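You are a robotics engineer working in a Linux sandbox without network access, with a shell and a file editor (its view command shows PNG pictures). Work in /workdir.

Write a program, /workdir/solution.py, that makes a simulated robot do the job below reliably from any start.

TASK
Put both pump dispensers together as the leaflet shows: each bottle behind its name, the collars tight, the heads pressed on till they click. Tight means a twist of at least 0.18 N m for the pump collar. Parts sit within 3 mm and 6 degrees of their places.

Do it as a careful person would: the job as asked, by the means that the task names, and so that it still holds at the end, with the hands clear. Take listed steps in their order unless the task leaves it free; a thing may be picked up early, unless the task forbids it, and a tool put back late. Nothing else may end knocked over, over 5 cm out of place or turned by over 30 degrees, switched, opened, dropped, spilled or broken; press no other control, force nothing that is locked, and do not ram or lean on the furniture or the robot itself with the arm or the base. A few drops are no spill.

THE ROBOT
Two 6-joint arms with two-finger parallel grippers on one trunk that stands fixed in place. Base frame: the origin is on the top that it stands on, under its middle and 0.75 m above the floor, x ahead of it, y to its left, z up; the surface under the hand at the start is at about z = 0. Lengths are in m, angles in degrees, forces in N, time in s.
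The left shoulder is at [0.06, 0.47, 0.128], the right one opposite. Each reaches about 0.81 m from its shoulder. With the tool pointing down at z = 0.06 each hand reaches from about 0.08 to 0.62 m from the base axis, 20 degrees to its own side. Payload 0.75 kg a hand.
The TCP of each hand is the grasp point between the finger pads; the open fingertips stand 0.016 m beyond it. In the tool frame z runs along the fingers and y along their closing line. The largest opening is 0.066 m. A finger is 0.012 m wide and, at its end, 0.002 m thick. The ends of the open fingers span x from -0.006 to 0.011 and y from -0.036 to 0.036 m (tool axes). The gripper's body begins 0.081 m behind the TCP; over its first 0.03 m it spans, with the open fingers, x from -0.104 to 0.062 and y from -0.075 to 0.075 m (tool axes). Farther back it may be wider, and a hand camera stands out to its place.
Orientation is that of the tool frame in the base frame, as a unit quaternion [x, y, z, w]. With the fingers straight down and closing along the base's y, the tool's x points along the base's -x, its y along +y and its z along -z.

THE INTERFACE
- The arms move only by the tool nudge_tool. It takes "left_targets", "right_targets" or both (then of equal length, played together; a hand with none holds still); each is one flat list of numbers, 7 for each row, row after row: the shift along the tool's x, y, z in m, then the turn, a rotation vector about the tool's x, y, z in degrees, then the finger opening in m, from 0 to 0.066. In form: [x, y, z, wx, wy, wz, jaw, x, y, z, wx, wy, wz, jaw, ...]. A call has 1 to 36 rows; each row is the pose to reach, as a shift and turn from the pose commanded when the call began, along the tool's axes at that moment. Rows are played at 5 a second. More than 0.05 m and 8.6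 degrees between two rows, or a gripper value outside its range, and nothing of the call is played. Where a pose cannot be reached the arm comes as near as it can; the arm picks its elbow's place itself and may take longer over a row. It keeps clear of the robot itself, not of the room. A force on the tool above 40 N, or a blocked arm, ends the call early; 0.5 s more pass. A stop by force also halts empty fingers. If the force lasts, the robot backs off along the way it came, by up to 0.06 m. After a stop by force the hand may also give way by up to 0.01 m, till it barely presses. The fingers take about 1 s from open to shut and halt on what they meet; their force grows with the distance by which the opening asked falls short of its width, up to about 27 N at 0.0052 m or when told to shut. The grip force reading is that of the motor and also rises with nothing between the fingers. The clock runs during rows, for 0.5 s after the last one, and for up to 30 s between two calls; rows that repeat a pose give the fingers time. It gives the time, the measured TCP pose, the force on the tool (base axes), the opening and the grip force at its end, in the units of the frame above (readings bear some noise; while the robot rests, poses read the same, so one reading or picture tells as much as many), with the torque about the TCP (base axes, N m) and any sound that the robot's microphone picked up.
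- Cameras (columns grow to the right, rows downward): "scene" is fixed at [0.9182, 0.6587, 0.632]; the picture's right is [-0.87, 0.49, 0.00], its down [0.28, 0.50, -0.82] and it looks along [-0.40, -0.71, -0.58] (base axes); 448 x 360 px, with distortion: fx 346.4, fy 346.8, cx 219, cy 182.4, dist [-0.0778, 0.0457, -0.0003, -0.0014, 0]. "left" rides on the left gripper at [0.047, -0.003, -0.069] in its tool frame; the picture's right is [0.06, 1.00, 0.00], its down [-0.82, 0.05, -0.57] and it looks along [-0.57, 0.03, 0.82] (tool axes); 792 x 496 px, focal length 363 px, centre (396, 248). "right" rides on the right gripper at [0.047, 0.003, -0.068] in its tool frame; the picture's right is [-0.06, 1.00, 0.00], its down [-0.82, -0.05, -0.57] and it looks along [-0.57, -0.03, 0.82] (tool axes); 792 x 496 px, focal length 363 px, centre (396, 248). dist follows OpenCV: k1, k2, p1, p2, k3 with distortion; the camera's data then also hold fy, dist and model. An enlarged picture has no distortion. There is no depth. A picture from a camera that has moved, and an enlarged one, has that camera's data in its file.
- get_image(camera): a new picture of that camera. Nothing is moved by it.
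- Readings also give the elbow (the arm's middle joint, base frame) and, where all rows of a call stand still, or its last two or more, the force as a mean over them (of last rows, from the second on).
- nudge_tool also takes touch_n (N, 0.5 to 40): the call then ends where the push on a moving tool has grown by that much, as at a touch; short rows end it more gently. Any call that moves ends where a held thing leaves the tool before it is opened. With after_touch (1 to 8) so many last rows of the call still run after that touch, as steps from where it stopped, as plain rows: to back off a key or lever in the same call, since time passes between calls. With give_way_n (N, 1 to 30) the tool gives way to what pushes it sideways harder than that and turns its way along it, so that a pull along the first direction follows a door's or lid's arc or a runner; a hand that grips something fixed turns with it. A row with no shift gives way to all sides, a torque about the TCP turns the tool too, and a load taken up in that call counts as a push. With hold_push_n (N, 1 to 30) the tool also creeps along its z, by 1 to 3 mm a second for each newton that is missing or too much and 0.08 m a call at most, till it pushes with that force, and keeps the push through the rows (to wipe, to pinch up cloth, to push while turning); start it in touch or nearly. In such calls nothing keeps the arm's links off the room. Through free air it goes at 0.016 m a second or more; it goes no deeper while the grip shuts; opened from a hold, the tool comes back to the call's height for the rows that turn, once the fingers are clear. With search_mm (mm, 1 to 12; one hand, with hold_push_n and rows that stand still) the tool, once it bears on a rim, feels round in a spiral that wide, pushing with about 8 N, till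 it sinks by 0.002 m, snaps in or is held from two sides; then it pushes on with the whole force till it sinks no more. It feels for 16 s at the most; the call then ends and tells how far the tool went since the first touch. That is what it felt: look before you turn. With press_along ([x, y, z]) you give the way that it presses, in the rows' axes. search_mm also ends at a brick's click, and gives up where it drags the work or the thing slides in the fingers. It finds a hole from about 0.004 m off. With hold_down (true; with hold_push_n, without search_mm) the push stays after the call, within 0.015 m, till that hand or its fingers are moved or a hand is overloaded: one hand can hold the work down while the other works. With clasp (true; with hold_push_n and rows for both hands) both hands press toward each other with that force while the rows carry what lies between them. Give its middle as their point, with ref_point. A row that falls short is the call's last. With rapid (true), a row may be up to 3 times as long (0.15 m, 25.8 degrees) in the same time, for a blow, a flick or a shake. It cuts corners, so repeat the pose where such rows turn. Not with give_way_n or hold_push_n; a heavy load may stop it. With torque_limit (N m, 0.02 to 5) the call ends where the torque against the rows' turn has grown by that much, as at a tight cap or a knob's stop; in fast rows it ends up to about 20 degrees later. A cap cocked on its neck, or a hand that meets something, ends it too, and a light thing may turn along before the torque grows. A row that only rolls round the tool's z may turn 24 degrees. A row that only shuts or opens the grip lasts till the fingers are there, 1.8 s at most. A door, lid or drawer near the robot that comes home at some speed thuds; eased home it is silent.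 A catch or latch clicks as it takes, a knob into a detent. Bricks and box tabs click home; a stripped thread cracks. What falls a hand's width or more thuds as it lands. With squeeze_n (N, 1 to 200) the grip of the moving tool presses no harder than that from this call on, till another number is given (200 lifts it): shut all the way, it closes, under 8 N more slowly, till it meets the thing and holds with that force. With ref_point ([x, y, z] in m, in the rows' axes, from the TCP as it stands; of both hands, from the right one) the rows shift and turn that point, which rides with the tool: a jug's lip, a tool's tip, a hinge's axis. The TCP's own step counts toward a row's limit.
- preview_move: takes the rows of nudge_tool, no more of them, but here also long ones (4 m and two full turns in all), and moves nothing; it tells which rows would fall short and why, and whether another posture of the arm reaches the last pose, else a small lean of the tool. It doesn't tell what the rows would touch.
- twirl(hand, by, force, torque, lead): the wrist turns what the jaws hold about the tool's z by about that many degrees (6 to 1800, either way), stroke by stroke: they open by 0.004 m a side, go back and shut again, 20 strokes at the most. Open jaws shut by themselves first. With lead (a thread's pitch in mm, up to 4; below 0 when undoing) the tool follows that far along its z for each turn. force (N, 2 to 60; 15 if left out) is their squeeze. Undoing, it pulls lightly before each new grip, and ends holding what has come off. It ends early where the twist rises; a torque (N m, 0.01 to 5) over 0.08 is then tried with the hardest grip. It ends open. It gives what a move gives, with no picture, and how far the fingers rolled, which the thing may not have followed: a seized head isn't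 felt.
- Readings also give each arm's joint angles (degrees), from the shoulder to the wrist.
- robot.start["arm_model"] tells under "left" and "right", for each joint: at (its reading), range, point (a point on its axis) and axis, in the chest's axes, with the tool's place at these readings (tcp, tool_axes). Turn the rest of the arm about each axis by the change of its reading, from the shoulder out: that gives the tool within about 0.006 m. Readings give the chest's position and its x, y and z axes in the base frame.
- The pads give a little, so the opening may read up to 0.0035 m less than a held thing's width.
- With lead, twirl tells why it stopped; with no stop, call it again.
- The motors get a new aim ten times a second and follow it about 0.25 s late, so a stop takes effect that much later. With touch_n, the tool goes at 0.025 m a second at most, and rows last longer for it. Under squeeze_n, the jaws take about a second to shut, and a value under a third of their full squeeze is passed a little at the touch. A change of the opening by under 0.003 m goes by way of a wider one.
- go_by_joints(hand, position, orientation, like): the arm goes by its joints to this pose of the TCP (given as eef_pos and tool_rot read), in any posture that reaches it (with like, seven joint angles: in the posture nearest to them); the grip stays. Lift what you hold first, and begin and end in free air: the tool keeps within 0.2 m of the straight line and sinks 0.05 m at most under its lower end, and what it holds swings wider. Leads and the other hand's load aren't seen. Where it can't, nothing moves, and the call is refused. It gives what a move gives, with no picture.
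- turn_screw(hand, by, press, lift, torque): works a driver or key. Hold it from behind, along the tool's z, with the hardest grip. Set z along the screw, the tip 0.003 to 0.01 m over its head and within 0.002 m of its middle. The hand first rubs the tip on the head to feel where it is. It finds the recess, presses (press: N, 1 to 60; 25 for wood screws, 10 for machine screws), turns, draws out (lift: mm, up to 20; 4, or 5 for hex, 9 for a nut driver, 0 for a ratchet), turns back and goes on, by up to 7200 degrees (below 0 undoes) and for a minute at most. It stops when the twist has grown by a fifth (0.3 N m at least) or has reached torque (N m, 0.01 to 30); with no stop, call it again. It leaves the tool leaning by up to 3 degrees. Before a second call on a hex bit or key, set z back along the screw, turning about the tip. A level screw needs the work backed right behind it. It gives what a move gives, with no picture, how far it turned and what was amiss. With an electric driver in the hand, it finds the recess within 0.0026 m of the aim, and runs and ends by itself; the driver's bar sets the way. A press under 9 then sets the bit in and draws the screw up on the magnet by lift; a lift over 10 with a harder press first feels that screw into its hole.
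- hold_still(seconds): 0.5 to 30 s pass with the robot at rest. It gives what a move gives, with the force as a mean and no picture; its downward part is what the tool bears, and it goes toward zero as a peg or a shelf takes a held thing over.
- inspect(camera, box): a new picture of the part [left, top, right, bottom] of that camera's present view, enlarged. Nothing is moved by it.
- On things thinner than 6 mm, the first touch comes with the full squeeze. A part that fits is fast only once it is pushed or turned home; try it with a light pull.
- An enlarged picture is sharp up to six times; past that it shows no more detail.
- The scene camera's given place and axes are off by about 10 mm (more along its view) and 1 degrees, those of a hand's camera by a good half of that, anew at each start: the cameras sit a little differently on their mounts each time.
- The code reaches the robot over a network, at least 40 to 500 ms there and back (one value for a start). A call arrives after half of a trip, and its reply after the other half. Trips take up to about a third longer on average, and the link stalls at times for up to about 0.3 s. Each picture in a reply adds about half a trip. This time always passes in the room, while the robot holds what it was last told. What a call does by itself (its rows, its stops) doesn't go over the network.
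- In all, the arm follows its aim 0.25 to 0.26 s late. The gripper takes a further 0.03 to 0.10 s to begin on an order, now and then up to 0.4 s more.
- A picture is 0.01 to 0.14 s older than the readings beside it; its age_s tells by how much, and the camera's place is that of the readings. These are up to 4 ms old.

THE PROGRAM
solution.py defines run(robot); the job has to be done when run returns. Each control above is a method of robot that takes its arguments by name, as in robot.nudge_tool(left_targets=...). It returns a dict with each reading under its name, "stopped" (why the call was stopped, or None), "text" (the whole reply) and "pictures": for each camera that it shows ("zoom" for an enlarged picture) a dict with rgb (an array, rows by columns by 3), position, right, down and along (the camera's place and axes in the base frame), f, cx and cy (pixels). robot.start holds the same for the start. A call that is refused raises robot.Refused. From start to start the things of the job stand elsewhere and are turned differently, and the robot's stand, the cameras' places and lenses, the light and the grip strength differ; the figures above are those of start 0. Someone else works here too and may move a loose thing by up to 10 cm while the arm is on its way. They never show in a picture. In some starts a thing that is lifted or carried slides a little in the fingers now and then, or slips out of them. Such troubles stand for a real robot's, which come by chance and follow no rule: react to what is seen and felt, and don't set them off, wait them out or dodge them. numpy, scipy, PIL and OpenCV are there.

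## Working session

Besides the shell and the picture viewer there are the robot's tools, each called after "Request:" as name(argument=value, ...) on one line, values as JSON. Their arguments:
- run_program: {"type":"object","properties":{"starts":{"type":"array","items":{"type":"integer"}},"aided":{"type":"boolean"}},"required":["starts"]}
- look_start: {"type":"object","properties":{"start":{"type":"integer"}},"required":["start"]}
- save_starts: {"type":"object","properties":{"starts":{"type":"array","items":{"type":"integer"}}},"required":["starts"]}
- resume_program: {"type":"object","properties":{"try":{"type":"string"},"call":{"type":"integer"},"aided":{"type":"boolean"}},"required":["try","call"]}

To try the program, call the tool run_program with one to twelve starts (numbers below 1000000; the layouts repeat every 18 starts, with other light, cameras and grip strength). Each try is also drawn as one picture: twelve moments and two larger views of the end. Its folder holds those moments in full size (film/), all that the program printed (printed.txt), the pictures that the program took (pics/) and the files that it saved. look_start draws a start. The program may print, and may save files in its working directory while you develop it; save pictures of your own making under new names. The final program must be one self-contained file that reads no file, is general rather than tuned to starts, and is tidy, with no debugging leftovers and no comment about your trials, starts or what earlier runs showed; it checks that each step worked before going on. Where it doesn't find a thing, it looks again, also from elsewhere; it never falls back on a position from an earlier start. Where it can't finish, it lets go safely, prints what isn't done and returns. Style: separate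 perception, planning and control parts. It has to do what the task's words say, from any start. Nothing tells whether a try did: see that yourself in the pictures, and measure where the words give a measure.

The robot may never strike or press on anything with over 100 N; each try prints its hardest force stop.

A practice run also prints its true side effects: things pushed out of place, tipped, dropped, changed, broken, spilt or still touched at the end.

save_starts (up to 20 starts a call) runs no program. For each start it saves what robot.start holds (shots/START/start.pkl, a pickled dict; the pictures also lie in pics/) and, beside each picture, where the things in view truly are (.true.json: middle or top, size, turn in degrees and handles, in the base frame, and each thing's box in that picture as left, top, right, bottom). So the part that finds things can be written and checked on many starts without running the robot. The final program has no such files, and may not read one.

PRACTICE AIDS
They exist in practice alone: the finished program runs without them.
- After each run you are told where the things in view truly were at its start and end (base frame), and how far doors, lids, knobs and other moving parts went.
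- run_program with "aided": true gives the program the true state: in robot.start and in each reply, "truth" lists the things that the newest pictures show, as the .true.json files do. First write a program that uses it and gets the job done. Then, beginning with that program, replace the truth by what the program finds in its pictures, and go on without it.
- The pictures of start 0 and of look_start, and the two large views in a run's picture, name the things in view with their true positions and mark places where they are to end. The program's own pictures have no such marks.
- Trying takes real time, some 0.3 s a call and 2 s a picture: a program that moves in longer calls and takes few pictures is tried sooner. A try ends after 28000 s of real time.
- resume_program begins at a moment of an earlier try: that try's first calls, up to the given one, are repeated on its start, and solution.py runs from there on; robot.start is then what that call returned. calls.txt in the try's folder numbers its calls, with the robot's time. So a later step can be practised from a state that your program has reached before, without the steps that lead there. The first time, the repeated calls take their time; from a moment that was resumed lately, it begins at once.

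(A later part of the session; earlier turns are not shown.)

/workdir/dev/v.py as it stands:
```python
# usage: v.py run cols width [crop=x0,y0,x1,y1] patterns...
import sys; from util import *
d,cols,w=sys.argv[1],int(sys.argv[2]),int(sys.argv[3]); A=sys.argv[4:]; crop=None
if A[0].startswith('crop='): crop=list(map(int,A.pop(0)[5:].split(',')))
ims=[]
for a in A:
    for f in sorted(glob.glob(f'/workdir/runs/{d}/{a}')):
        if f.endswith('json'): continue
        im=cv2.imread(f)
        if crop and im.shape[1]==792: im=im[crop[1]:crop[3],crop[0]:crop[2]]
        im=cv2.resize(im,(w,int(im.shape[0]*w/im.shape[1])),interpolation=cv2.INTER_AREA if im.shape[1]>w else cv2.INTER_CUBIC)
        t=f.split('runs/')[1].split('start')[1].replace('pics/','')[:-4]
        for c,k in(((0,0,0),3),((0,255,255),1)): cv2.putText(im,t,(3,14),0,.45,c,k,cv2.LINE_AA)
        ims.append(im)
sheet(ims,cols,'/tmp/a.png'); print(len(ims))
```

```bash
cd /workdir; cut -c1-230 runs/014_start0/log.txt | grep -v "   turn" | head -135
```

```text
  24    37 holder (451.4 5.8 -1.4 y-15.3 l0.2) 0.91 (450.5 6.5 0.0 y-15.2 l0.0) TRUE(451 5 z0..38 y-15 l0) [-1.85 -0.29 -0.04  4.91  0.82  2.52  0.12 -0.    0.67 -0.25 -0.05  0.06 -0.36]
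  26    39 holder (450.9 5.9 -1.7 y-15.3 l0.2) 0.89 (450.2 6.6 0.0 y-15.1 l0.0) TRUE(451 5 z0..38 y-15 l0) [-1.77 -0.37 -0.06  4.87  0.85  2.45  0.01 -0.17  0.47 -0.26  0.    0.06 -1.2 ]
  46    72 holder (456.2 6.0 0.6 y-14.2 l0.0) 0.83 (456.1 5.8 0.0 y-14.2 l0.0) TRUE(451 5 z0..38 y-15 l0) [ 0.39  0.04 -0.06 -0.96 -1.33 -2.25  0.68  0.05 -0.05  0.03 -0.07 -0.05  0.11]
  48    75 holder (456.0 5.9 0.3 y-14.3 l0.2) 0.84 (456.2 5.8 0.0 y-14.3 l0.0) TRUE(451 5 z0..38 y-15 l0) [ 0.39  0.07 -0.07 -0.96 -1.34 -2.2   0.74  0.14 -0.07  0.03 -0.09 -0.05  0.18]
  49    79 TAKE right bottle [ 19.36  -0.27 115.03  -5.35  42.82  -1.98] tilt 22
  51    81 spot bottle [c 448.4 -348.6 z8.5 y1.5 l0.3] sc 0.67 n 220 moved [ 0.33 -0.    0.46] TRUE(450 -352 z8..112 y2 l0)
  53    83 spot bottle [c 448.6 -349.1 z8.1 y1.4 l0.3] sc 0.72 n 307 moved [ 0.06 -0.57 -0.41] TRUE(450 -352 z8..112 y2 l0)
  55    86 settle True 2 [-0.41 -0.48  0.26 -0.12  0.5   0.06]
  57    88 gap 31.6 12.6 [-0.97 -0.73  0.1  -0.21  0.66 -0.02]
  59    90   held bottle grip at [ 3.65 -0.04 12.16] chg [-0.37 -0.04 -0.31 -0.09 -0.25 -0.19] sc 0.72 n 254 [c 446.5 -348.3 z31.7 y2.0 l0.4] TRUE(448 -351 z31..135 y2 l0)
  59    90 TROUBLE the right arm does not reach that far
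  61    94 TAKE left bottle [-26.44  -1.58 116.39   1.02  44.62   2.17] tilt 22
  63    96 spot bottle [c 420.2 293.0 z6.2 y5.5 l0.8] sc 0.55 n 201 moved [ 0.2  -2.03 -1.75] TRUE(415 294 z8..112 y6 l0)
  65    98 spot bottle [c 418.8 294.2 z9.1 y6.9 l0.3] sc 0.60 n 256 moved [-0.6   1.39  2.84] TRUE(415 294 z8..112 y6 l0)
  67   100 settle True 2 [ 0.11 -0.45 -0.12 -0.85 -0.51 -0.44]
  69   103 gap 32.4 13.6 [-0.28 -0.22 -0.4  -0.86 -0.41 -0.39]
  71   104   held bottle grip at [ 2.43  0.03 15.07] chg [-0.87  0.03  1.75 -0.06  0.68  0.3 ] sc 0.70 n 241 [c 418.0 294.3 z31.1 y6.7 l0.9] TRUE(413 294 z31..136 y7 l0)
  73   108   held bottle grip at [ 2.46  0.   15.09] chg [ 0.04 -0.03  0.02 -0.03  0.03 -0.14] sc 0.81 n 241 [c 504.2 115.4 z67.3 y-14.3 l0.2] TRUE(500 115 z68..172 y-15 l1)
  73   108   stack (456.3 5.8 0.1 y-14.4 l0.2) sc 0.83 n 436 TRUE(451 5 z0..38 y-15 l0)
  77   114   down 19 [-0.93  1.67 -4.57  0.17  0.21  0.02] [ 6.  -5.8  2.5]
  78   114   held bottle grip at [ 2.46 -0.   15.12] chg [-0.   -0.01  0.03 -0.04  0.09 -0.13] sc 0.81 n 241 [c 468.1 49.0 z35.5 y-14.3 l0.2] TRUE(463 49 z36..141 y-15 l1)
  81   118 DONE bottle [c 468.0 48.9 z9.8 y-12.8 l0.1] sc 0.82 n 157 TRUE(463 49 z12..116 y-15 l0) bottle TRUE(463 49 z12..116 y-15 l0)
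  81   118 TAKE left seal [-37.82  16.16 111.56   1.04  31.71   2.16] tilt 22
  83   121 spot seal [c 420.4 193.8 z8.1 y6.6 l0.9] sc 0.76 n 199 moved [-0.59 -0.26  0.11] TRUE(416 194 z8..18 y-174 l0)
  85   123 spot seal [c 420.5 193.8 z7.8 y6.6 l0.2] sc 0.72 n 211 moved [ 0.15 -0.02 -0.3 ] TRUE(416 194 z8..18 y-174 l0)
  86   125 settle True 1 [-0.43  0.72 -0.44 -0.46 -0.06  0.19]
  88   128 gap 30.8 12.3 [-1.29  1.95 -0.98 -0.09  0.17  0.09]
  90   129   held seal grip at [ 4.08  0.02 13.86] chg [-1.34  0.02  0.78  0.31 -0.56 -0.49] sc 0.67 n 182 [c 420.5 192.2 z30.9 y7.0 l0.8] TRUE(415 192 z32..42 y-173 l1)
  92   132   held seal grip at [ 4.13  0.02 13.83] chg [ 0.04  0.   -0.03  0.12  0.1  -0.19] sc 0.71 n 183 [c 467.4 48.5 z135.0 y-4.4 l0.3] TRUE(462 48 z136..146 y-185 l0)
  92   132   stack (456.1 6.1 0.5 y-14.4 l0.5) sc 0.79 n 409 TRUE(451 5 z0..38 y-15 l0)
  92   132   host bottle [c 467.0 49.8 z10.6 y-13.4 l1.2] chg [-0.29  0.25  0.46] sc 0.74 n 146 TRUE(463 49 z12..116 y-15 l0)
  92   132   seat [468.04  49.35 108.91]
  94   135   held seal grip at [ 4.11  0.01 13.85] chg [-0.01 -0.01  0.02 -0.05 -0.01  0.08] sc 0.70 n 183 [c 469.3 48.7 z119.4 y-4.6 l0.6] TRUE(464 49 z120..130 y-185 l1)
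  94   135   stack (455.9 6.1 0.7 y-14.5 l0.5) sc 0.77 n 435 TRUE(451 5 z0..38 y-15 l0)
  94   135   host bottle [c 467.0 49.9 z11.4 y-14.0 l1.1] chg [-0.14  0.28  0.49] sc 0.64 n 179 TRUE(463 49 z12..116 y-15 l0)
  94   135   seat [467.8   49.44 109.7 ]
  95   136   settle True 1 [ 0.22 -0.4   0.68 -0.21 -0.11  0.02]
  96   137   down 0.5 [ 0.1   0.37  0.27  0.17  0.11 -0.01] [-2.3  0.3  2. ]
  97   137   held seal grip at [ 4.22 -0.01 13.5 ] chg [ 0.11 -0.02 -0.35 -0.05  0.62  0.08] sc 0.72 n 182 [c 467.1 49.7 z110.1 y-4.6 l0.4] TRUE(462 49 z110..121 y-185 l0)
 100   141 DONE seal [c 466.9 49.8 z109.9 y-14.5 l1.3] sc 0.81 n 199 TRUE(462 49 z110..120 y-185 l0) bottle TRUE(463 49 z12..116 y-15 l0)
 100   141 TAKE left barrel [-20.89   7.88 104.73   1.03  40.82   2.17] tilt 28
 102   144 spot barrel [c 503.1 303.9 z7.9 y6.6 l1.2] sc 0.76 n 197 moved [-1.71 -0.07 -0.09] TRUE(499 304 z8..115 y-174 l0)
 104   147 spot barrel [c 502.9 304.1 z7.8 y6.6 l1.1] sc 0.69 n 195 moved [-0.2   0.09 -0.13] TRUE(499 304 z8..115 y-174 l0)
 104   147 settle True 0 [ 0.18 -0.41 -0.82  0.05  0.07 -0.13]
 106   150 gap 30.8 12.6 [ 0.46  0.39 -0.3   0.15 -0.01  0.13]
 108   153   held barrel grip at [ 2.3   0.06 14.18] chg [-0.58  0.06  0.77  0.26 -0.43 -0.48] sc 0.75 n 174 [c 503.9 303.4 z95.6 y6.8 l0.9] TRUE(499 304 z96..203 y-174 l0)
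 110   156   held barrel grip at [ 2.48  0.04 13.91] chg [ 0.18 -0.02 -0.27 -0.37  0.33  0.86] sc 0.74 n 174 [c 465.6 49.6 z131.7 y-15.3 l0.8] TRUE(461 49 z132..240 y-196 l1)
 110   156   stack (456.0 6.0 0.9 y-14.5 l0.4) sc 0.78 n 41 TRUE(451 5 z0..38 y-15 l0)
 110   156   host seal [c 467.0 49.8 z110.0 y-14.5 l1.2] chg [0. 0. 0.] sc 0.00 n 0 TRUE(462 49 z110..120 y-185 l0)
 110   156   seat [467.08  49.74  22.12]
 112   158   held barrel grip at [ 2.47  0.05 13.94] chg [-0.02  0.01  0.04  0.01 -0.02 -0.03] sc 0.76 n 174 [c 467.8 49.7 z120.6 y-14.7 l0.2] TRUE(463 49 z121..229 y-195 l1)
 112   158   stack (456.0 5.8 1.0 y-14.5 l0.4) sc 0.84 n 70 TRUE(451 5 z0..38 y-15 l0)
 112   158   host seal [c 467.0 49.6 z110.1 y-14.5 l1.2] chg [ 0.   -0.01 -0.  ] sc 0.64 n 14 TRUE(462 49 z110..120 y-185 l0)
 112   158   seat [467.06  49.5   22.23]
 114   160   held barrel grip at [ 2.48  0.05 13.95] chg [ 0.01 -0.    0.    0.01  0.04 -0.01] sc 0.77 n 174 [c 469.0 50.1 z78.4 y-14.5 l0.5] TRUE(464 50 z79..187 y-195 l1)
 114   160   stack (456.1 5.7 0.3 y-14.6 l0.4) sc 0.80 n 225 TRUE(451 5 z0..38 y-15 l0)
 114   160   host seal [c 467.0 49.6 z109.4 y-14.6 l0.8] chg [ 0.02 -0.01 -0.04] sc 0.63 n 111 TRUE(462 49 z110..120 y-185 l0)
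 114   160   seat [467.01  49.56  21.49]
 116   162   settle True 2 [-0.71 -0.4  -0.5  -0.17  0.07  0.24]
 117   164   down 45 [-1.12 -0.76  0.78 -0.08  0.18 -0.1 ] [ 9.3 -8.9  2.4]
 118   167   down 0.5 [-1.51  0.21 -0.38  0.18  0.28 -0.16] [ 2.4 -1.6  3.7]
 119   167   held barrel grip at [ 2.96 -0.02 13.08] chg [ 0.48 -0.06 -0.86  0.3   0.2  -0.74] sc 0.68 n 174 [c 466.5 49.9 z22.8 y-14.0 l0.6] TRUE(463 49 z22..130 y-195 l1)
 122   170 DONE barrel [c 465.7 50.8 z22.1 y-14.6 l1.6] sc 0.82 n 184 TRUE(462 50 z22..129 y-195 l0) bottle TRUE(463 49 z12..116 y-15 l0)
 122   170 TAKE left ball [-32.31  23.34  97.64   1.02  38.44   2.18] tilt 22
 124   174 spot ball [c 490.4 201.8 z19.9 y6.6 l0.0] sc 0.81 n 45 moved [-0.09 -0.4  -1.12] TRUE(485 202 z21..33 y-174 l0)
 126   176 spot ball [c 490.1 201.9 z20.4 y6.6 l0.0] sc 0.81 n 45 moved [-0.26  0.14  0.51] TRUE(485 202 z21..33 y-174 l0)
 128   179 settle True 2 [ 0.21 -0.28  0.2  -0.1  -0.25  0.24]
 130   181 gap 10.6 11.7 [-0.59  0.   -0.37 -0.12  0.01  0.47]
 132   183   held ball grip at [ 2.17 -0.12 13.14] chg [-1.43 -0.12 -0.02 -0.    0.06  0.01] sc 0.94 n 23 [c 490.5 202.1 z45.1 y6.5 l0.3] TRUE(486 202 z45..58 y-173 l4)
 134   186   held ball grip at [ 2.08 -0.14 13.23] chg [-0.1  -0.03  0.09 -0.    0.01  0.  ] sc 0.85 n 23 [c 467.5 49.9 z150.6 y-4.8 l0.3] TRUE(463 50 z151..164 y-185 l4)
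 134   186   stack (456.0 5.7 0.1 y-14.4 l0.3) sc 0.81 n 474 TRUE(451 5 z0..38 y-15 l0)
 134   186   host barrel [c 465.3 51.0 z22.1 y-14.5 l1.9] chg [-0.13  0.05  0.18] sc 0.69 n 208 TRUE(462 50 z22..129 y-195 l0)
 134   186   seat [466.85  50.22  78.63]
 136   188   held ball grip at [ 2.42 -0.1  12.8 ] chg [ 0.34  0.04 -0.43  0.   -0.02 -0.  ] sc 0.85 n 23 [c 467.2 51.1 z132.6 y-4.9 l0.2] TRUE(463 51 z132..145 y-185 l4)
 136   188   stack (456.1 5.7 0.1 y-14.5 l0.4) sc 0.79 n 477 TRUE(451 5 z0..38 y-15 l0)
 136   188   host barrel [c 464.9 51.3 z21.8 y-14.5 l2.5] chg [-0.09 -0.15 -0.27] sc 0.64 n 144 TRUE(462 50 z22..129 y-195 l0)
 136   188   seat [466.94  50.16  78.32]
 138   191   settle True 2 [ 0.69 -0.09 -0.14  0.21 -0.19  0.2 ]
 139   192   down 51 [-0.88 -0.6   1.02 -0.08  0.09  0.22] [-1.3  2.9  0.7]
 140   192   held ball grip at [ 2.64 -0.07 12.44] chg [ 0.22  0.03 -0.36  0.   -0.02 -0.  ] sc 0.83 n 23 [c 467.0 51.1 z128.5 y-4.8 l0.1] TRUE(463 50 z128..141 y-184 l4)
 143   195 DONE ball [c 464.9 50.2 z75.3 y-14.5 l0.0] sc 0.00 n 0 TRUE(507 -250 z21..33 y-178 l0) bottle TRUE(462 49 z12..116 y-15 l0)
 143   195 TAKE left spring [-27.59  33.68  79.64   1.01  46.1    2.19] tilt 22
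 145   199 spot spring [c 563.5 210.9 z8.9 y-148.4 l0.3] sc 0.55 n 174 moved [-1.47  0.19  0.9 ] TRUE(560 210 z8..33 y-174 l0)
 147   201 spot spring [c 564.2 210.6 z7.8 y-22.3 l0.5] sc 0.47 n 189 moved [ 0.67 -0.43 -1.08] TRUE(560 210 z8..33 y-174 l0)
 148   202 settle True 1 [-0.06  0.4  -0.53  0.02  0.25  0.21]
 150   205 gap 13.9 13.0 [-0.58  1.01 -0.89  0.27  0.37  0.11]
 152   207   held spring grip at [ 3.59  0.04 14.89] chg [-0.65  0.04  1.44 -0.04 -1.07  0.01] sc 0.44 n 164 [c 562.9 210.2 z32.4 y-22.3 l1.2] TRUE(559 210 z34..60 y-183 l2)
 154   210   held spring grip at [ 3.53 -0.07 14.95] chg [-0.05 -0.12  0.06  0.43 -0.41 -0.74] sc 0.40 n 165 [c 461.5 47.8 z148.6 y-44.3 l0.9] TRUE(457 47 z150..176 y-206 l1)
 154   210   stack (456.3 5.6 0.6 y-14.3 l0.1) sc 0.78 n 454 TRUE(451 5 z0..38 y-15 l0)
 154   210   host barrel [c 464.6 50.7 z22.4 y-14.3 l2.1] chg [-0.01 -0.07 -0.03] sc 0.65 n 192 TRUE(461 49 z22..129 y-195 l0)
 154   210   seat [466.27  49.64  93.91]
 156   212   held spring grip at [ 4.    0.23 14.14] chg [ 0.46  0.3  -0.81 -0.34  0.21  0.38] sc 0.46 n 161 [c 464.8 51.2 z131.0 y-44.5 l0.8] TRUE(461 50 z132..158 y-206 l2)
 156   212   stack (456.3 5.9 0.2 y-14.3 l0.1) sc 0.77 n 486 TRUE(451 5 z0..38 y-15 l0)
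 156   212   host barrel [c 464.4 51.0 z22.0 y-14.3 l2.3] chg [-0.12 -0.09 -0.  ] sc 0.62 n 173 TRUE(461 49 z22..129 y-195 l0)
 156   212   seat [466.25  49.83  93.53]
 160   217   settle True 4 [-0.17  0.21 -0.66  0.27  1.09 -0.31]
 161   218   down 28 [-1.3   1.12 -0.15  0.14  0.17  0.16] [ 0.2 -1.2  3.3]
 162   220   down 23 [-1.71  0.09  0.23  0.03  0.39  0.13] [ 11.4 -10.2   1.7]
 163   220   held spring grip at [ 4.01  0.4  13.95] chg [ 0.01  0.17 -0.19  0.35  0.15 -0.53] sc 0.34 n 161 [c 467.6 50.2 z116.7 y-44.2 l0.3] TRUE(463 48 z118..143 y-206 l1)
 166   223 DONE spring [c 465.3 49.9 z96.1 y-14.3 l0.2] sc 0.34 n 55 TRUE(463 48 z91..117 y-210 l3) bottle TRUE(463 49 z12..116 y-15 l0)
 166   223 TAKE left piston [ -9.39  38.96  67.9  -21.99  73.13  92.32] tilt 22
 168   227 spot piston [c 572.9 312.2 z7.6 y6.6 l0.3] sc 0.69 n 184 moved [-0.59 -0.15 -0.39] TRUE(569 312 z8..52 y-174 l0)
 170   229 spot piston [c 573.1 312.9 z8.2 y6.6 l0.7] sc 0.64 n 176 moved [0.28 0.37 0.62] TRUE(569 312 z8..52 y-174 l0)
 172   232 settle True 2 [-0.24 -0.68  0.04 -0.64  0.63  0.13]
 174   234 gap 10.0 15.3 [-0.11 -0.89  0.07 -0.71  0.62  0.16]
 176   236   held piston grip at [ 1.09  0.05 14.62] chg [-1.05  0.05  1.36 -0.81 -1.05  1.1 ] sc 0.70 n 156 [c 573.1 312.4 z35.1 y5.7 l2.0] TRUE(568 312 z35..80 y-174 l1)
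 178   240   held piston grip at [ 0.9   0.04 15.04] chg [-0.19 -0.01  0.42  0.06  0.11 -0.09] sc 0.67 n 156 [c 464.2 47.8 z150.0 y55.1 l0.1] TRUE(459 48 z151..195 y-124 l1)
 178   240   stack (456.0 6.2 0.8 y-14.5 l0.6) sc 0.72 n 439 TRUE(451 5 z0..38 y-15 l0)
 178   240   host barrel [c 465.9 50.4 z22.5 y-14.5 l2.6] chg [ 0.77 -0.94 -0.16] sc 0.69 n 171 TRUE(463 48 z22..129 y-196 l0)
 178   240   seat [467.84  48.87 118.96]
 180   242   held piston grip at [ 1.01 -0.02 15.01] chg [ 0.11 -0.05 -0.03  0.23  0.54 -0.34] sc 0.62 n 156 [c 468.7 49.6 z132.9 y55.7 l0.5] TRUE(463 50 z134..178 y-124 l1)
 180   242   stack (456.1 5.9 0.4 y-14.5 l0.6) sc 0.79 n 469 TRUE(451 5 z0..38 y-15 l0)
 180   242   host barrel [c 465.9 50.0 z22.2 y-14.5 l2.5] chg [-0.04  0.1   0.15] sc 0.66 n 165 TRUE(463 48 z22..129 y-196 l0)
 180   242   seat [467.9   48.83 118.74]
 182   244   settle True 2 [-0.49  0.33  0.28  0.16 -0.65 -0.23]
 183   246   down 4 [-1.48  0.35 -2.23  0.01  0.31  0.02] [ 7.6 -8.1  1.2]
 184   247   down 1 [ 0.16  0.19 -0.9   0.05 -0.02  0.04] [ 10.1 -11.8   3. ]
 185   247   held piston grip at [ 0.75 -0.04 15.04] chg [-0.26 -0.02  0.03  0.06 -1.33 -0.08] sc 0.57 n 154 [c 468.0 48.3 z120.7 y55.5 l1.3] TRUE(462 49 z121..166 y-124 l1)
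 188   251 DONE piston [c 467.3 47.7 z114.8 y-14.5 l1.9] sc 0.60 n 152 TRUE(462 49 z116..161 y-128 l3) bottle TRUE(463 49 z12..116 y-15 l0)
 188   251 TAKE left collar [-23.5   44.45  61.72   1.01  47.25   2.2 ] tilt 28
 190   255 spot collar [c 646.8 219.1 z6.6 y6.6 l1.5] sc 0.52 n 172 moved [ 0.75 -0.66 -1.44] TRUE(641 219 z8..36 y-174 l0)
 192   257 spot collar [c 646.0 219.3 z7.1 y6.6 l0.2] sc 0.51 n 185 moved [-0.89 -0.11  0.55] TRUE(641 219 z8..36 y-174 l0)
 193   258 settle True 1 [-0.73  0.09 -0.47  0.16 -0.04 -0.1 ]
 195   261 gap 40.5 12.3 [-0.38 -0.27  1.15  0.1   0.05  0.06]
 197   263   held collar grip at [ 2.44  0.08 12.12] chg [-0.24  0.08  0.25  0.34 -0.22 -0.72] sc 0.62 n 141 [c 645.7 220.1 z30.7 y6.8 l0.4] TRUE(641 220 z32..60 y-174 l0)
 199   267   held collar grip at [ 2.35  0.2  12.11] chg [-0.08  0.12 -0.01  0.34  0.21 -0.73] sc 0.63 n 141 [c 466.9 46.3 z178.9 y-14.3 l0.5] TRUE(461 46 z179..208 y-195 l1)
 199   267   stack (456.4 5.4 0.3 y-14.5 l0.4) sc 0.73 n 261 TRUE(451 5 z0..38 y-15 l0)
 199   267   host barrel [c 466.0 49.9 z22.2 y-14.5 l1.5] chg [-0.46  0.29  0.34] sc 0.58 n 123 TRUE(462 49 z22..129 y-196 l0)
 199   267   seat [467.31  49.32 103.74]
 201   269   held collar grip at [ 2.38  0.21 12.07] chg [ 0.03  0.01 -0.05  0.02  0.   -0.03] sc 0.61 n 141 [c 466.9 49.9 z162.6 y-14.8 l0.2] TRUE(462 49 z163..192 y-196 l1)
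 201   269   stack (456.3 5.5 -0.2 y-14.5 l0.4) sc 0.77 n 307 TRUE(451 5 z0..38 y-15 l0)
 201   269   host barrel [c 465.5 50.1 z21.8 y-14.5 l2.0] chg [-0.12  0.13  0.1 ] sc 0.66 n 143 TRUE(462 49 z22..129 y-196 l0)
 201   269   seat [467.23  49.48 103.36]
 203   270   held collar grip at [ 2.38  0.22 12.09] chg [-0.    0.    0.02 -0.05  0.18  0.1 ] sc 0.60 n 141 [c 467.3 48.2 z142.0 y-14.9 l0.3] TRUE(462 48 z142..171 y-196 l1)
 203   270   stack (456.0 5.6 0.3 y-14.6 l0.5) sc 0.79 n 320 TRUE(451 5 z0..38 y-15 l0)
```

```bash
cd /workdir/dev; python3 v.py 014_start0 4 420 'v*_seat_*' 'v*done*'
```

```text
25
```

View /tmp/a.png

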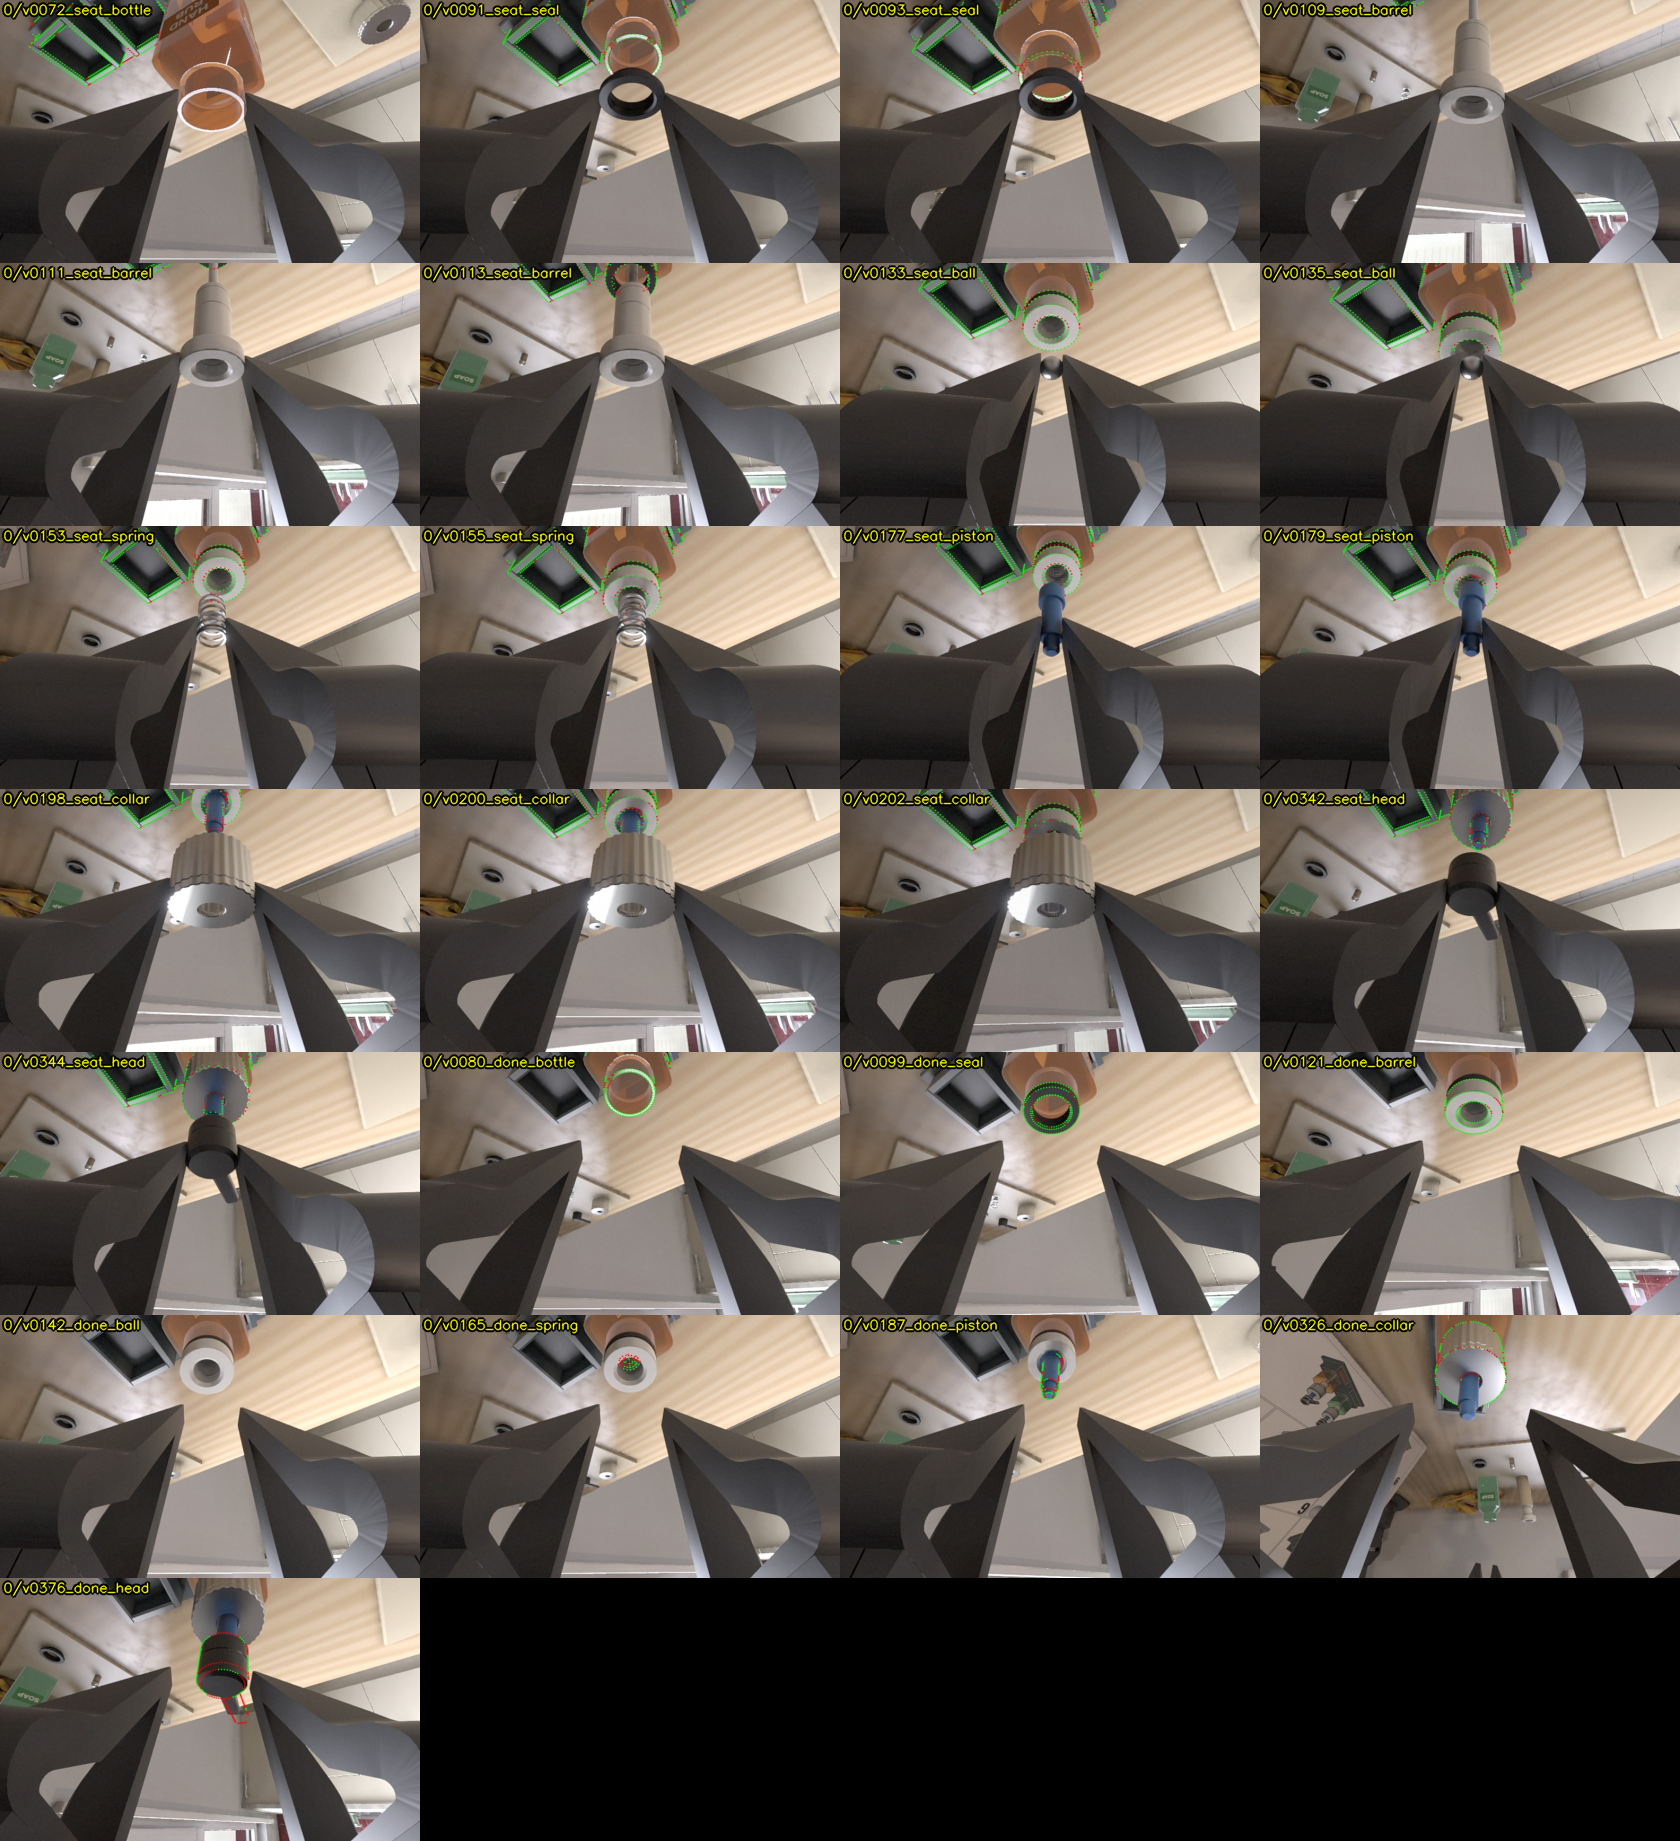

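```bash
cd /workdir; cut -c1-250 runs/014_start0/log.txt | sed -n '136,160p'; echo ...; cut -c1-250 runs/014_start0/log.txt | tail -48 | head -32; cat dev/util.py; cat shots/0/pics/000_scene.true.json | head -c 1500
```

```text
 203   270   host barrel [c 464.9 50.4 z22.2 y-14.6 l2.4] chg [-0.33  0.22 -0.29] sc 0.52 n 104 TRUE(462 49 z22..129 y-196 l0)
 203   270   seat [466.84  49.29 103.72]
 210   278   settle True 7 [-0.23 -0.18  0.77 -0.47 -0.32  0.06]
 212   280   down 32 [-0.37  1.15 -2.96  0.12 -0.17  0.06] [ 7.5 -8.2  1.6]
 213   281   down 28 [-0.71  0.39 -0.23  0.01  0.12  0.13] [ 8.  -9.3  1.8]
 214   283   down 24 [-0.92  0.21 -0.46  0.03  0.3   0.19] [ 1.3 -1.4  0.9]
 215   284   down 20 [-0.66  0.24  1.2   0.05 -0.02 -0.23] [ 1.4 -0.2  2.2]
 216   285   down 16 [-0.37  0.95 -1.04  0.2  -0.01 -0.04] [ 5.4 -5.2  1.2]
 217   286   down 12 [-0.99 -0.03 -1.89 -0.03  0.33  0.12] [ 1.6 -1.5  2.5]
 218   288   down 8 [-1.26  0.88 -1.97  0.16  0.23  0.02] [-0.5  0.2  3.6]
 219   289   down 4 [-2.83  2.02 -5.67  0.7   0.74  0.06] [-0.8  2.6  7.5]
 220   289 placed collar TRUE(464 48 z114..143 y-196 l1) piston TRUE(463 47 z117..161 y-128 l3) head TRUE(642 320 z8..30 y6 l0) holder TRUE(451 5 z0..38 y-15 l0) bottle TRUE(464 49 z12..117 y-15 l1)
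 221   289   held collar grip at [ 2.5   0.22 11.88] chg [ 0.13  0.   -0.21  0.07  1.52 -0.14] sc 0.55 n 141 [c 468.6 47.8 z113.7 y-14.6 l0.5] TRUE(464 48 z114..143 y-196 l1)
 225   295 open collar TRUE(464 49 z114..142 y-196 l0) piston TRUE(463 49 z116..161 y-128 l2) head TRUE(642 320 z8..30 y6 l0) holder TRUE(451 5 z0..38 y-15 l0) bottle TRUE(464 49 z12..116 y-15 l0)
 228   300    turn 33 [ 0.05 -0.2   0.32  0.47  0.28  0.12] lag [-0.22  1.62  0.71  0.02 -0.27 -0.22] F [  7.6 -10.4   3.4] T [0.09 0.05 0.19] gap 40.2
 229   302    turn 11 [ 0.21 -0.25  0.26  0.2   0.41 -0.16] lag [-0.36  1.7   0.45  0.42  0.07 -0.56] F [  8.6 -10.2   1.7] T [0.03 0.04 0.12] gap 40.2
 230   304    turn -11 [-0.72 -0.65  0.6   0.04  0.19 -0.14] lag [-0.23  0.42  0.78  0.34  0.16 -0.38] F [-9.2  7.3 -0.1] T [-0.04 -0.11  0.18] gap 40.2
 231   306    turn -33 [-1.   -1.    0.69  0.16  0.24 -0.36] lag [-0.18  0.28  1.11  0.35 -0.21 -0.5 ] F [-9.   9.  -0.5] T [-0.05 -0.06  0.15] gap 40.1
 232   308    turn -55 [-1.52 -1.61  0.98  0.13  0.08 -0.32] lag [-0.05  0.47  0.91  0.25 -0.04 -0.37] F [-8.1  7.7 -1.1] T [0.05 0.02 0.14] gap 40.1
 233   308 stroke0 collar TRUE(462 49 z113..142 y55 l1) piston TRUE(461 49 z117..162 y-129 l3) head TRUE(642 320 z8..30 y6 l0) holder TRUE(451 5 z0..38 y-15 l0) bottle TRUE(463 49 z12..117 y-16 l1)
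 238   320    turn 33 [-1.38 -0.84 -0.15 -0.14  0.19 -0.01] lag [-0.2   2.28 -0.61  0.3   0.9  -0.06] F [  7.6 -10.8   3.6] T [0.29 0.05 0.16] gap 39.3
 239   322    turn 11 [-1.13 -1.32 -0.02  0.17  0.32 -0.18] lag [-0.16  1.8   0.21  0.3   0.28 -0.35] F [ 8.3 -9.6  2.7] T [ 0.26 -0.03  0.08] gap 39.2
 240   323    turn -11 [-1.23 -1.42  0.31  0.05  0.26 -0.31] lag [-0.17  0.31  0.93  0.42  0.05 -0.5 ] F [-8.1  7.8 -0.2] T [-0.03 -0.19  0.1 ] gap 39.2
 241   325    turn -33 [-1.94 -1.11  0.33  0.03  0.16 -0.26] lag [-0.11  0.62  0.42  0.38  0.32 -0.44] F [-9.5  8.6  0.8] T [-0.03 -0.14  0.16] gap 39.2
 242   327    turn -55 [-2.3  -1.12  0.42  0.18  0.19 -0.11] lag [-0.04  0.76  0.28  0.25  0.24 -0.23] F [ 4.1 -3.6  4.3] T [0.24 0.14 0.05] gap 39.3
...
 324   474 stroke8 collar TRUE(463 49 z106..134 y-104 l0) piston TRUE(462 48 z116..161 y-129 l3) head TRUE(642 320 z8..30 y6 l0) holder TRUE(451 5 z0..38 y-15 l0) bottle TRUE(463 49 z12..116 y-16 l0)
 327   478 DONE collar [c 468.0 50.1 z105.1 y-14.6 l0.7] sc 0.52 n 164 TRUE(463 50 z106..134 y-104 l0) bottle TRUE(463 50 z12..116 y-16 l0)
 328   478 TAKE left head [-15.22  38.57  72.04   1.01  48.82   2.2 ] tilt 22
 330   483 spot head [c 630.3 318.4 z8.1 y6.4 l0.4] sc 0.76 n 237 moved [-0.71 -0.71  0.11] TRUE(642 320 z8..30 y6 l0)
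 332   485 spot head [c 630.3 318.5 z7.9 y6.7 l0.4] sc 0.81 n 215 moved [-0.02  0.08 -0.18] TRUE(642 320 z8..30 y6 l0)
 337   491 settle True 5 [ 0.61  0.15  0.57  0.12 -1.16  0.17]
 339   494 gap 23.9 13.6 [-0.88  0.75 -1.95  0.24 -0.94  0.16]
 341   496   held head grip at [ 3.91 -0.   14.52] chg [-0.77 -0.    0.09 -0.38  0.02 -0.07] sc 0.86 n 168 [c 632.6 316.2 z34.3 y6.7 l0.4] TRUE(644 318 z34..56 y6 l0)
 343   500   held head grip at [ 3.93 -0.02 14.56] chg [ 0.02 -0.02  0.04 -0.16  0.02  0.01] sc 0.83 n 169 [c 465.2 45.5 z180.0 y-15.1 l0.3] TRUE(476 41 z180..202 y-15 l0)
 343   500   stack (456.1 5.7 0.4 y-14.4 l0.4) sc 0.70 n 311 TRUE(451 5 z0..38 y-15 l0)
 343   500   host piston [c 467.6 48.5 z114.8 y-14.4 l1.7] chg [0.65 1.14 0.04] sc 0.32 n 212 TRUE(462 50 z116..161 y-128 l3)
 343   500   seat [466.91  48.58 149.78]
 345   502   held head grip at [ 3.95 -0.01 14.52] chg [ 0.02  0.01 -0.03 -0.07  0.05  0.02] sc 0.82 n 167 [c 467.4 48.4 z162.0 y-14.5 l0.1] TRUE(478 44 z162..184 y-15 l0)
 345   502   stack (455.9 5.9 0.7 y-14.4 l0.5) sc 0.77 n 307 TRUE(451 5 z0..38 y-15 l0)
 345   502   host piston [c 468.1 48.4 z115.2 y-14.4 l1.6] chg [ 0.51 -0.01 -0.05] sc 0.25 n 136 TRUE(462 50 z116..161 y-128 l3)
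 345   502   seat [467.44  48.49 150.15]
 345   502   settle True 0 [ 0.03  0.12  1.1  -0.08  0.    0.13]
 347   504   down 8 [ 0.06  0.66 -0.93  0.17  0.03  0.15] [  9.8 -11.4   3.9]
 348   504     collar TRUE(463 50 z106..134 y-104 l0) piston TRUE(462 50 z116..161 y-128 l3) head TRUE(478 43 z159..182 y-15 l0) holder TRUE(451 5 z0..38 y-15 l0) bottle TRUE(463 50 z12..116 y-16 l0)
 349   506   down 4 [-0.36  0.89 -4.13  0.38  0.24  0.17] [ 6.3 -8.4  3.3]
 350   507   down 0 [-2.3   2.4  -6.16  0.79  0.78  0.23] [ 3.8 -5.6  8.1]
 351   507     collar TRUE(463 50 z106..134 y-104 l0) piston TRUE(464 48 z116..162 y-129 l8) head TRUE(480 42 z156..180 y-15 l1) holder TRUE(451 5 z0..38 y-15 l0) bottle TRUE(463 50 z12..116 y-16 l0)
 352   509   down -4 [-2.36  4.07 -8.49  1.16  1.   -0.07] [ 5.  -5.5 11.3]
 353   511   down -8 [ -2.85   3.89 -11.99   1.2    1.2    0.21] [-2.8  0.5  8. ]
 354   511     collar TRUE(463 50 z106..134 y-104 l0) piston TRUE(464 48 z115..162 y-129 l11) head TRUE(480 40 z154..177 y-15 l1) holder TRUE(451 5 z0..38 y-15 l0) bottle TRUE(463 50 z12..116 y-16 l0)
 355   513   down -12 [ -3.73   5.08 -15.36   1.82   1.55   0.31] [ 3.9 -5.  12.6]
 356   516    >> ['heard: snap'] None
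 356   516   down -16 [ -4.12   4.64 -16.41   1.78   1.86   0.22] [ 1.3 -1.5 11.2]
 357   516     collar TRUE(463 50 z106..134 y-104 l0) piston TRUE(464 48 z114..162 y-129 l11) head TRUE(481 40 z148..174 y-16 l4) holder TRUE(451 5 z0..38 y-15 l0) bottle TRUE(463 49 z12..116 y-16 l0)
 358   518   down -20 [ -4.85   4.94 -18.92   2.19   2.03   0.11] [-1.5  1.2 11.6]
 359   521   down -24 [ -5.63   4.86 -22.43   2.18   2.43   0.2 ] [ 1.8 -2.1 14.6]
 360   521     collar TRUE(463 50 z106..134 y-104 l0) piston TRUE(464 48 z114..161 y-129 l12) head TRUE(482 40 z143..175 y-17 l10) holder TRUE(451 5 z0..38 y-15 l0) bottle TRUE(463 50 z12..116 y-16 l0)
import pickle,glob,cv2,numpy as np,os
np.set_printoptions(precision=4,suppress=True,linewidth=200)
def load(d):
    out=[]
    with open(d+'/rec.pkl','rb') as f:
        while True:
            try: out.append(pickle.load(f))
            except Exception: break
    return out
def pics(d):
    out=[]; last=None; files=sorted((f for f in glob.glob(d+'/pics/*.png') if not os.path.basename(f).startswith('000_')),key=lambda f:int(os.path.basename(f).split('_')[0]))
    for n,tag,name,kw,r in load(d):
        if 'left_eef_pos' in r: last=r
        if name in('get_image','inspect'):
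            (k,p),=r['pictures'].items(); p=dict(p); p['file']=files[len(out)] if len(out)<len(files) else None; p['n']=n; p['tag']=tag; p['cam']=kw['camera']; p['read']=last; p['truth']=r.get('truth'); p['zoom']=name=='inspect'
            out.append(p)
    return out
def rgb(p): return cv2.imread(p['file'])[...,::-1].copy()
def sheet(ims,cols,out,w=None):
    ims=[i if i.ndim==3 else cv2.cvtColor(i,cv2.COLOR_GRAY2BGR) for i in ims]
    W=w or ims[0].shape[1]; H=int(ims[0].shape[0]*W/ims[0].shape[1])
    ims=[cv2.resize(i,(W,H),interpolation=cv2.INTER_AREA if i.shape[1]>W else cv2.INTER_CUBIC) for i in ims]
    while len(ims)%cols: ims.append(ims[0]*0)
    cv2.imwrite(out,np.vstack([np.hstack(ims[i:i+cols]) for i in range(0,len(ims),cols)]))
{"time_s": 0.0, "things": [{"name": "dispenser holder", "centre": [0.451, 0.005, 0.019], "size": [0.18, 0.085, 0.038], "yaw": 75.0, "tilt": 0, "foot_top_z": [0.0, 0.038], "box": [227, 176, 275, 225]}, {"name": "soap bottle", "centre": [0.45, -0.352, 0.06], "size": [0.05, 0.05, 0.104], "yaw": 92.0, "tilt": 0, "foot_top_z": [0.008, 0.112], "box": [186, 120, 204, 153]}, {"name": "neck seal", "centre": [0.437, -0.252, 0.013], "size": [0.032, 0.032, 0.01], "yaw": -88.0, "tilt": 0, "foot_top_z": [0.008, 0.018], "box": [207, 155, 216, 162]}, {"name": "pump barrel", "centre": [0.535, -0.349, 0.062], "size": [0.032, 0.03, 0.107], "yaw": -88.0, "tilt": 0, "foot_top_z": [0.008, 0.115], "box": [167, 125, 177, 137]}, {"name": "valve ball", "centre": [0.507, -0.25, 0.027], "size": [0.012, 0.012, 0.012], "yaw": -88.0, "tilt": 0, "foot_top_z": [0.021, 0.033]}, {"name": "pump spring", "centre": [0.582, -0.247, 0.021], "size": [0.015, 0.015, 0.025], "yaw": -88.0, "tilt": 0, "foot_top_z": [0.008, 0.033], "box": [171, 165, 176, 173]}, {"name": "pump piston",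 "centre": [0.605, -0.347, 0.03], "size": [0.015, 0.015, 0.044], "yaw": -88.0, "tilt": 0, "foot_top_z": [0.008, 0.052], "box": [153, 148, 158, 159]}, {"name": "hand rub bottle", "centre": [0.415, 0.294, 0.06], "size": [0.05, 0.05, 0.104], "yaw": 96.0, "tilt": 0, "foot_top_z": [0.008, 0.112], "box": [317, 225, 352, 272]}, {"name": "neck seal", "centre": [0.416, 0.194, 0.013], "size": [0.032, 0.032, 0.01], "yaw": -84.0, "tilt": 0, "foot_top_z":
```

```bash
cd /workdir; ls runs/002_start10/pics | head -30 | tr '\n' ' '; ls runs/*/pics/*zoom*.png | awk -F/ '{print $2}' | sort | uniq -c; cd dev; python3 v.py '014_start*' 4 420 'z*end*' 'z*tight*' 'z*pressed*'
```

```text
000_left.json 000_left.png 000_right.json 000_right.png 000_scene.json 000_scene.png 003_scene.json 003_scene.png 004_zoom.json 004_zoom.png 005_zoom.json 005_zoom.png 006_zoom.json 006_zoom.png 007_zoom.json 007_zoom.png 008_zoom.json 008_zoom.png 009_zoom.json 009_zoom.png 010_zoom.json 010_zoom.png 011_zoom.json 011_zoom.png 012_zoom.json 012_zoom.png 013_zoom.json 013_zoom.png 014_zoom.json 014_zoom.png      11 002_start10
      4 004_start1
      4 004_start10
      4 004_start14
     17 006_start11
      2 013_start0
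      2 013_start9
      7 014_start0
     13 014_start9
8
```

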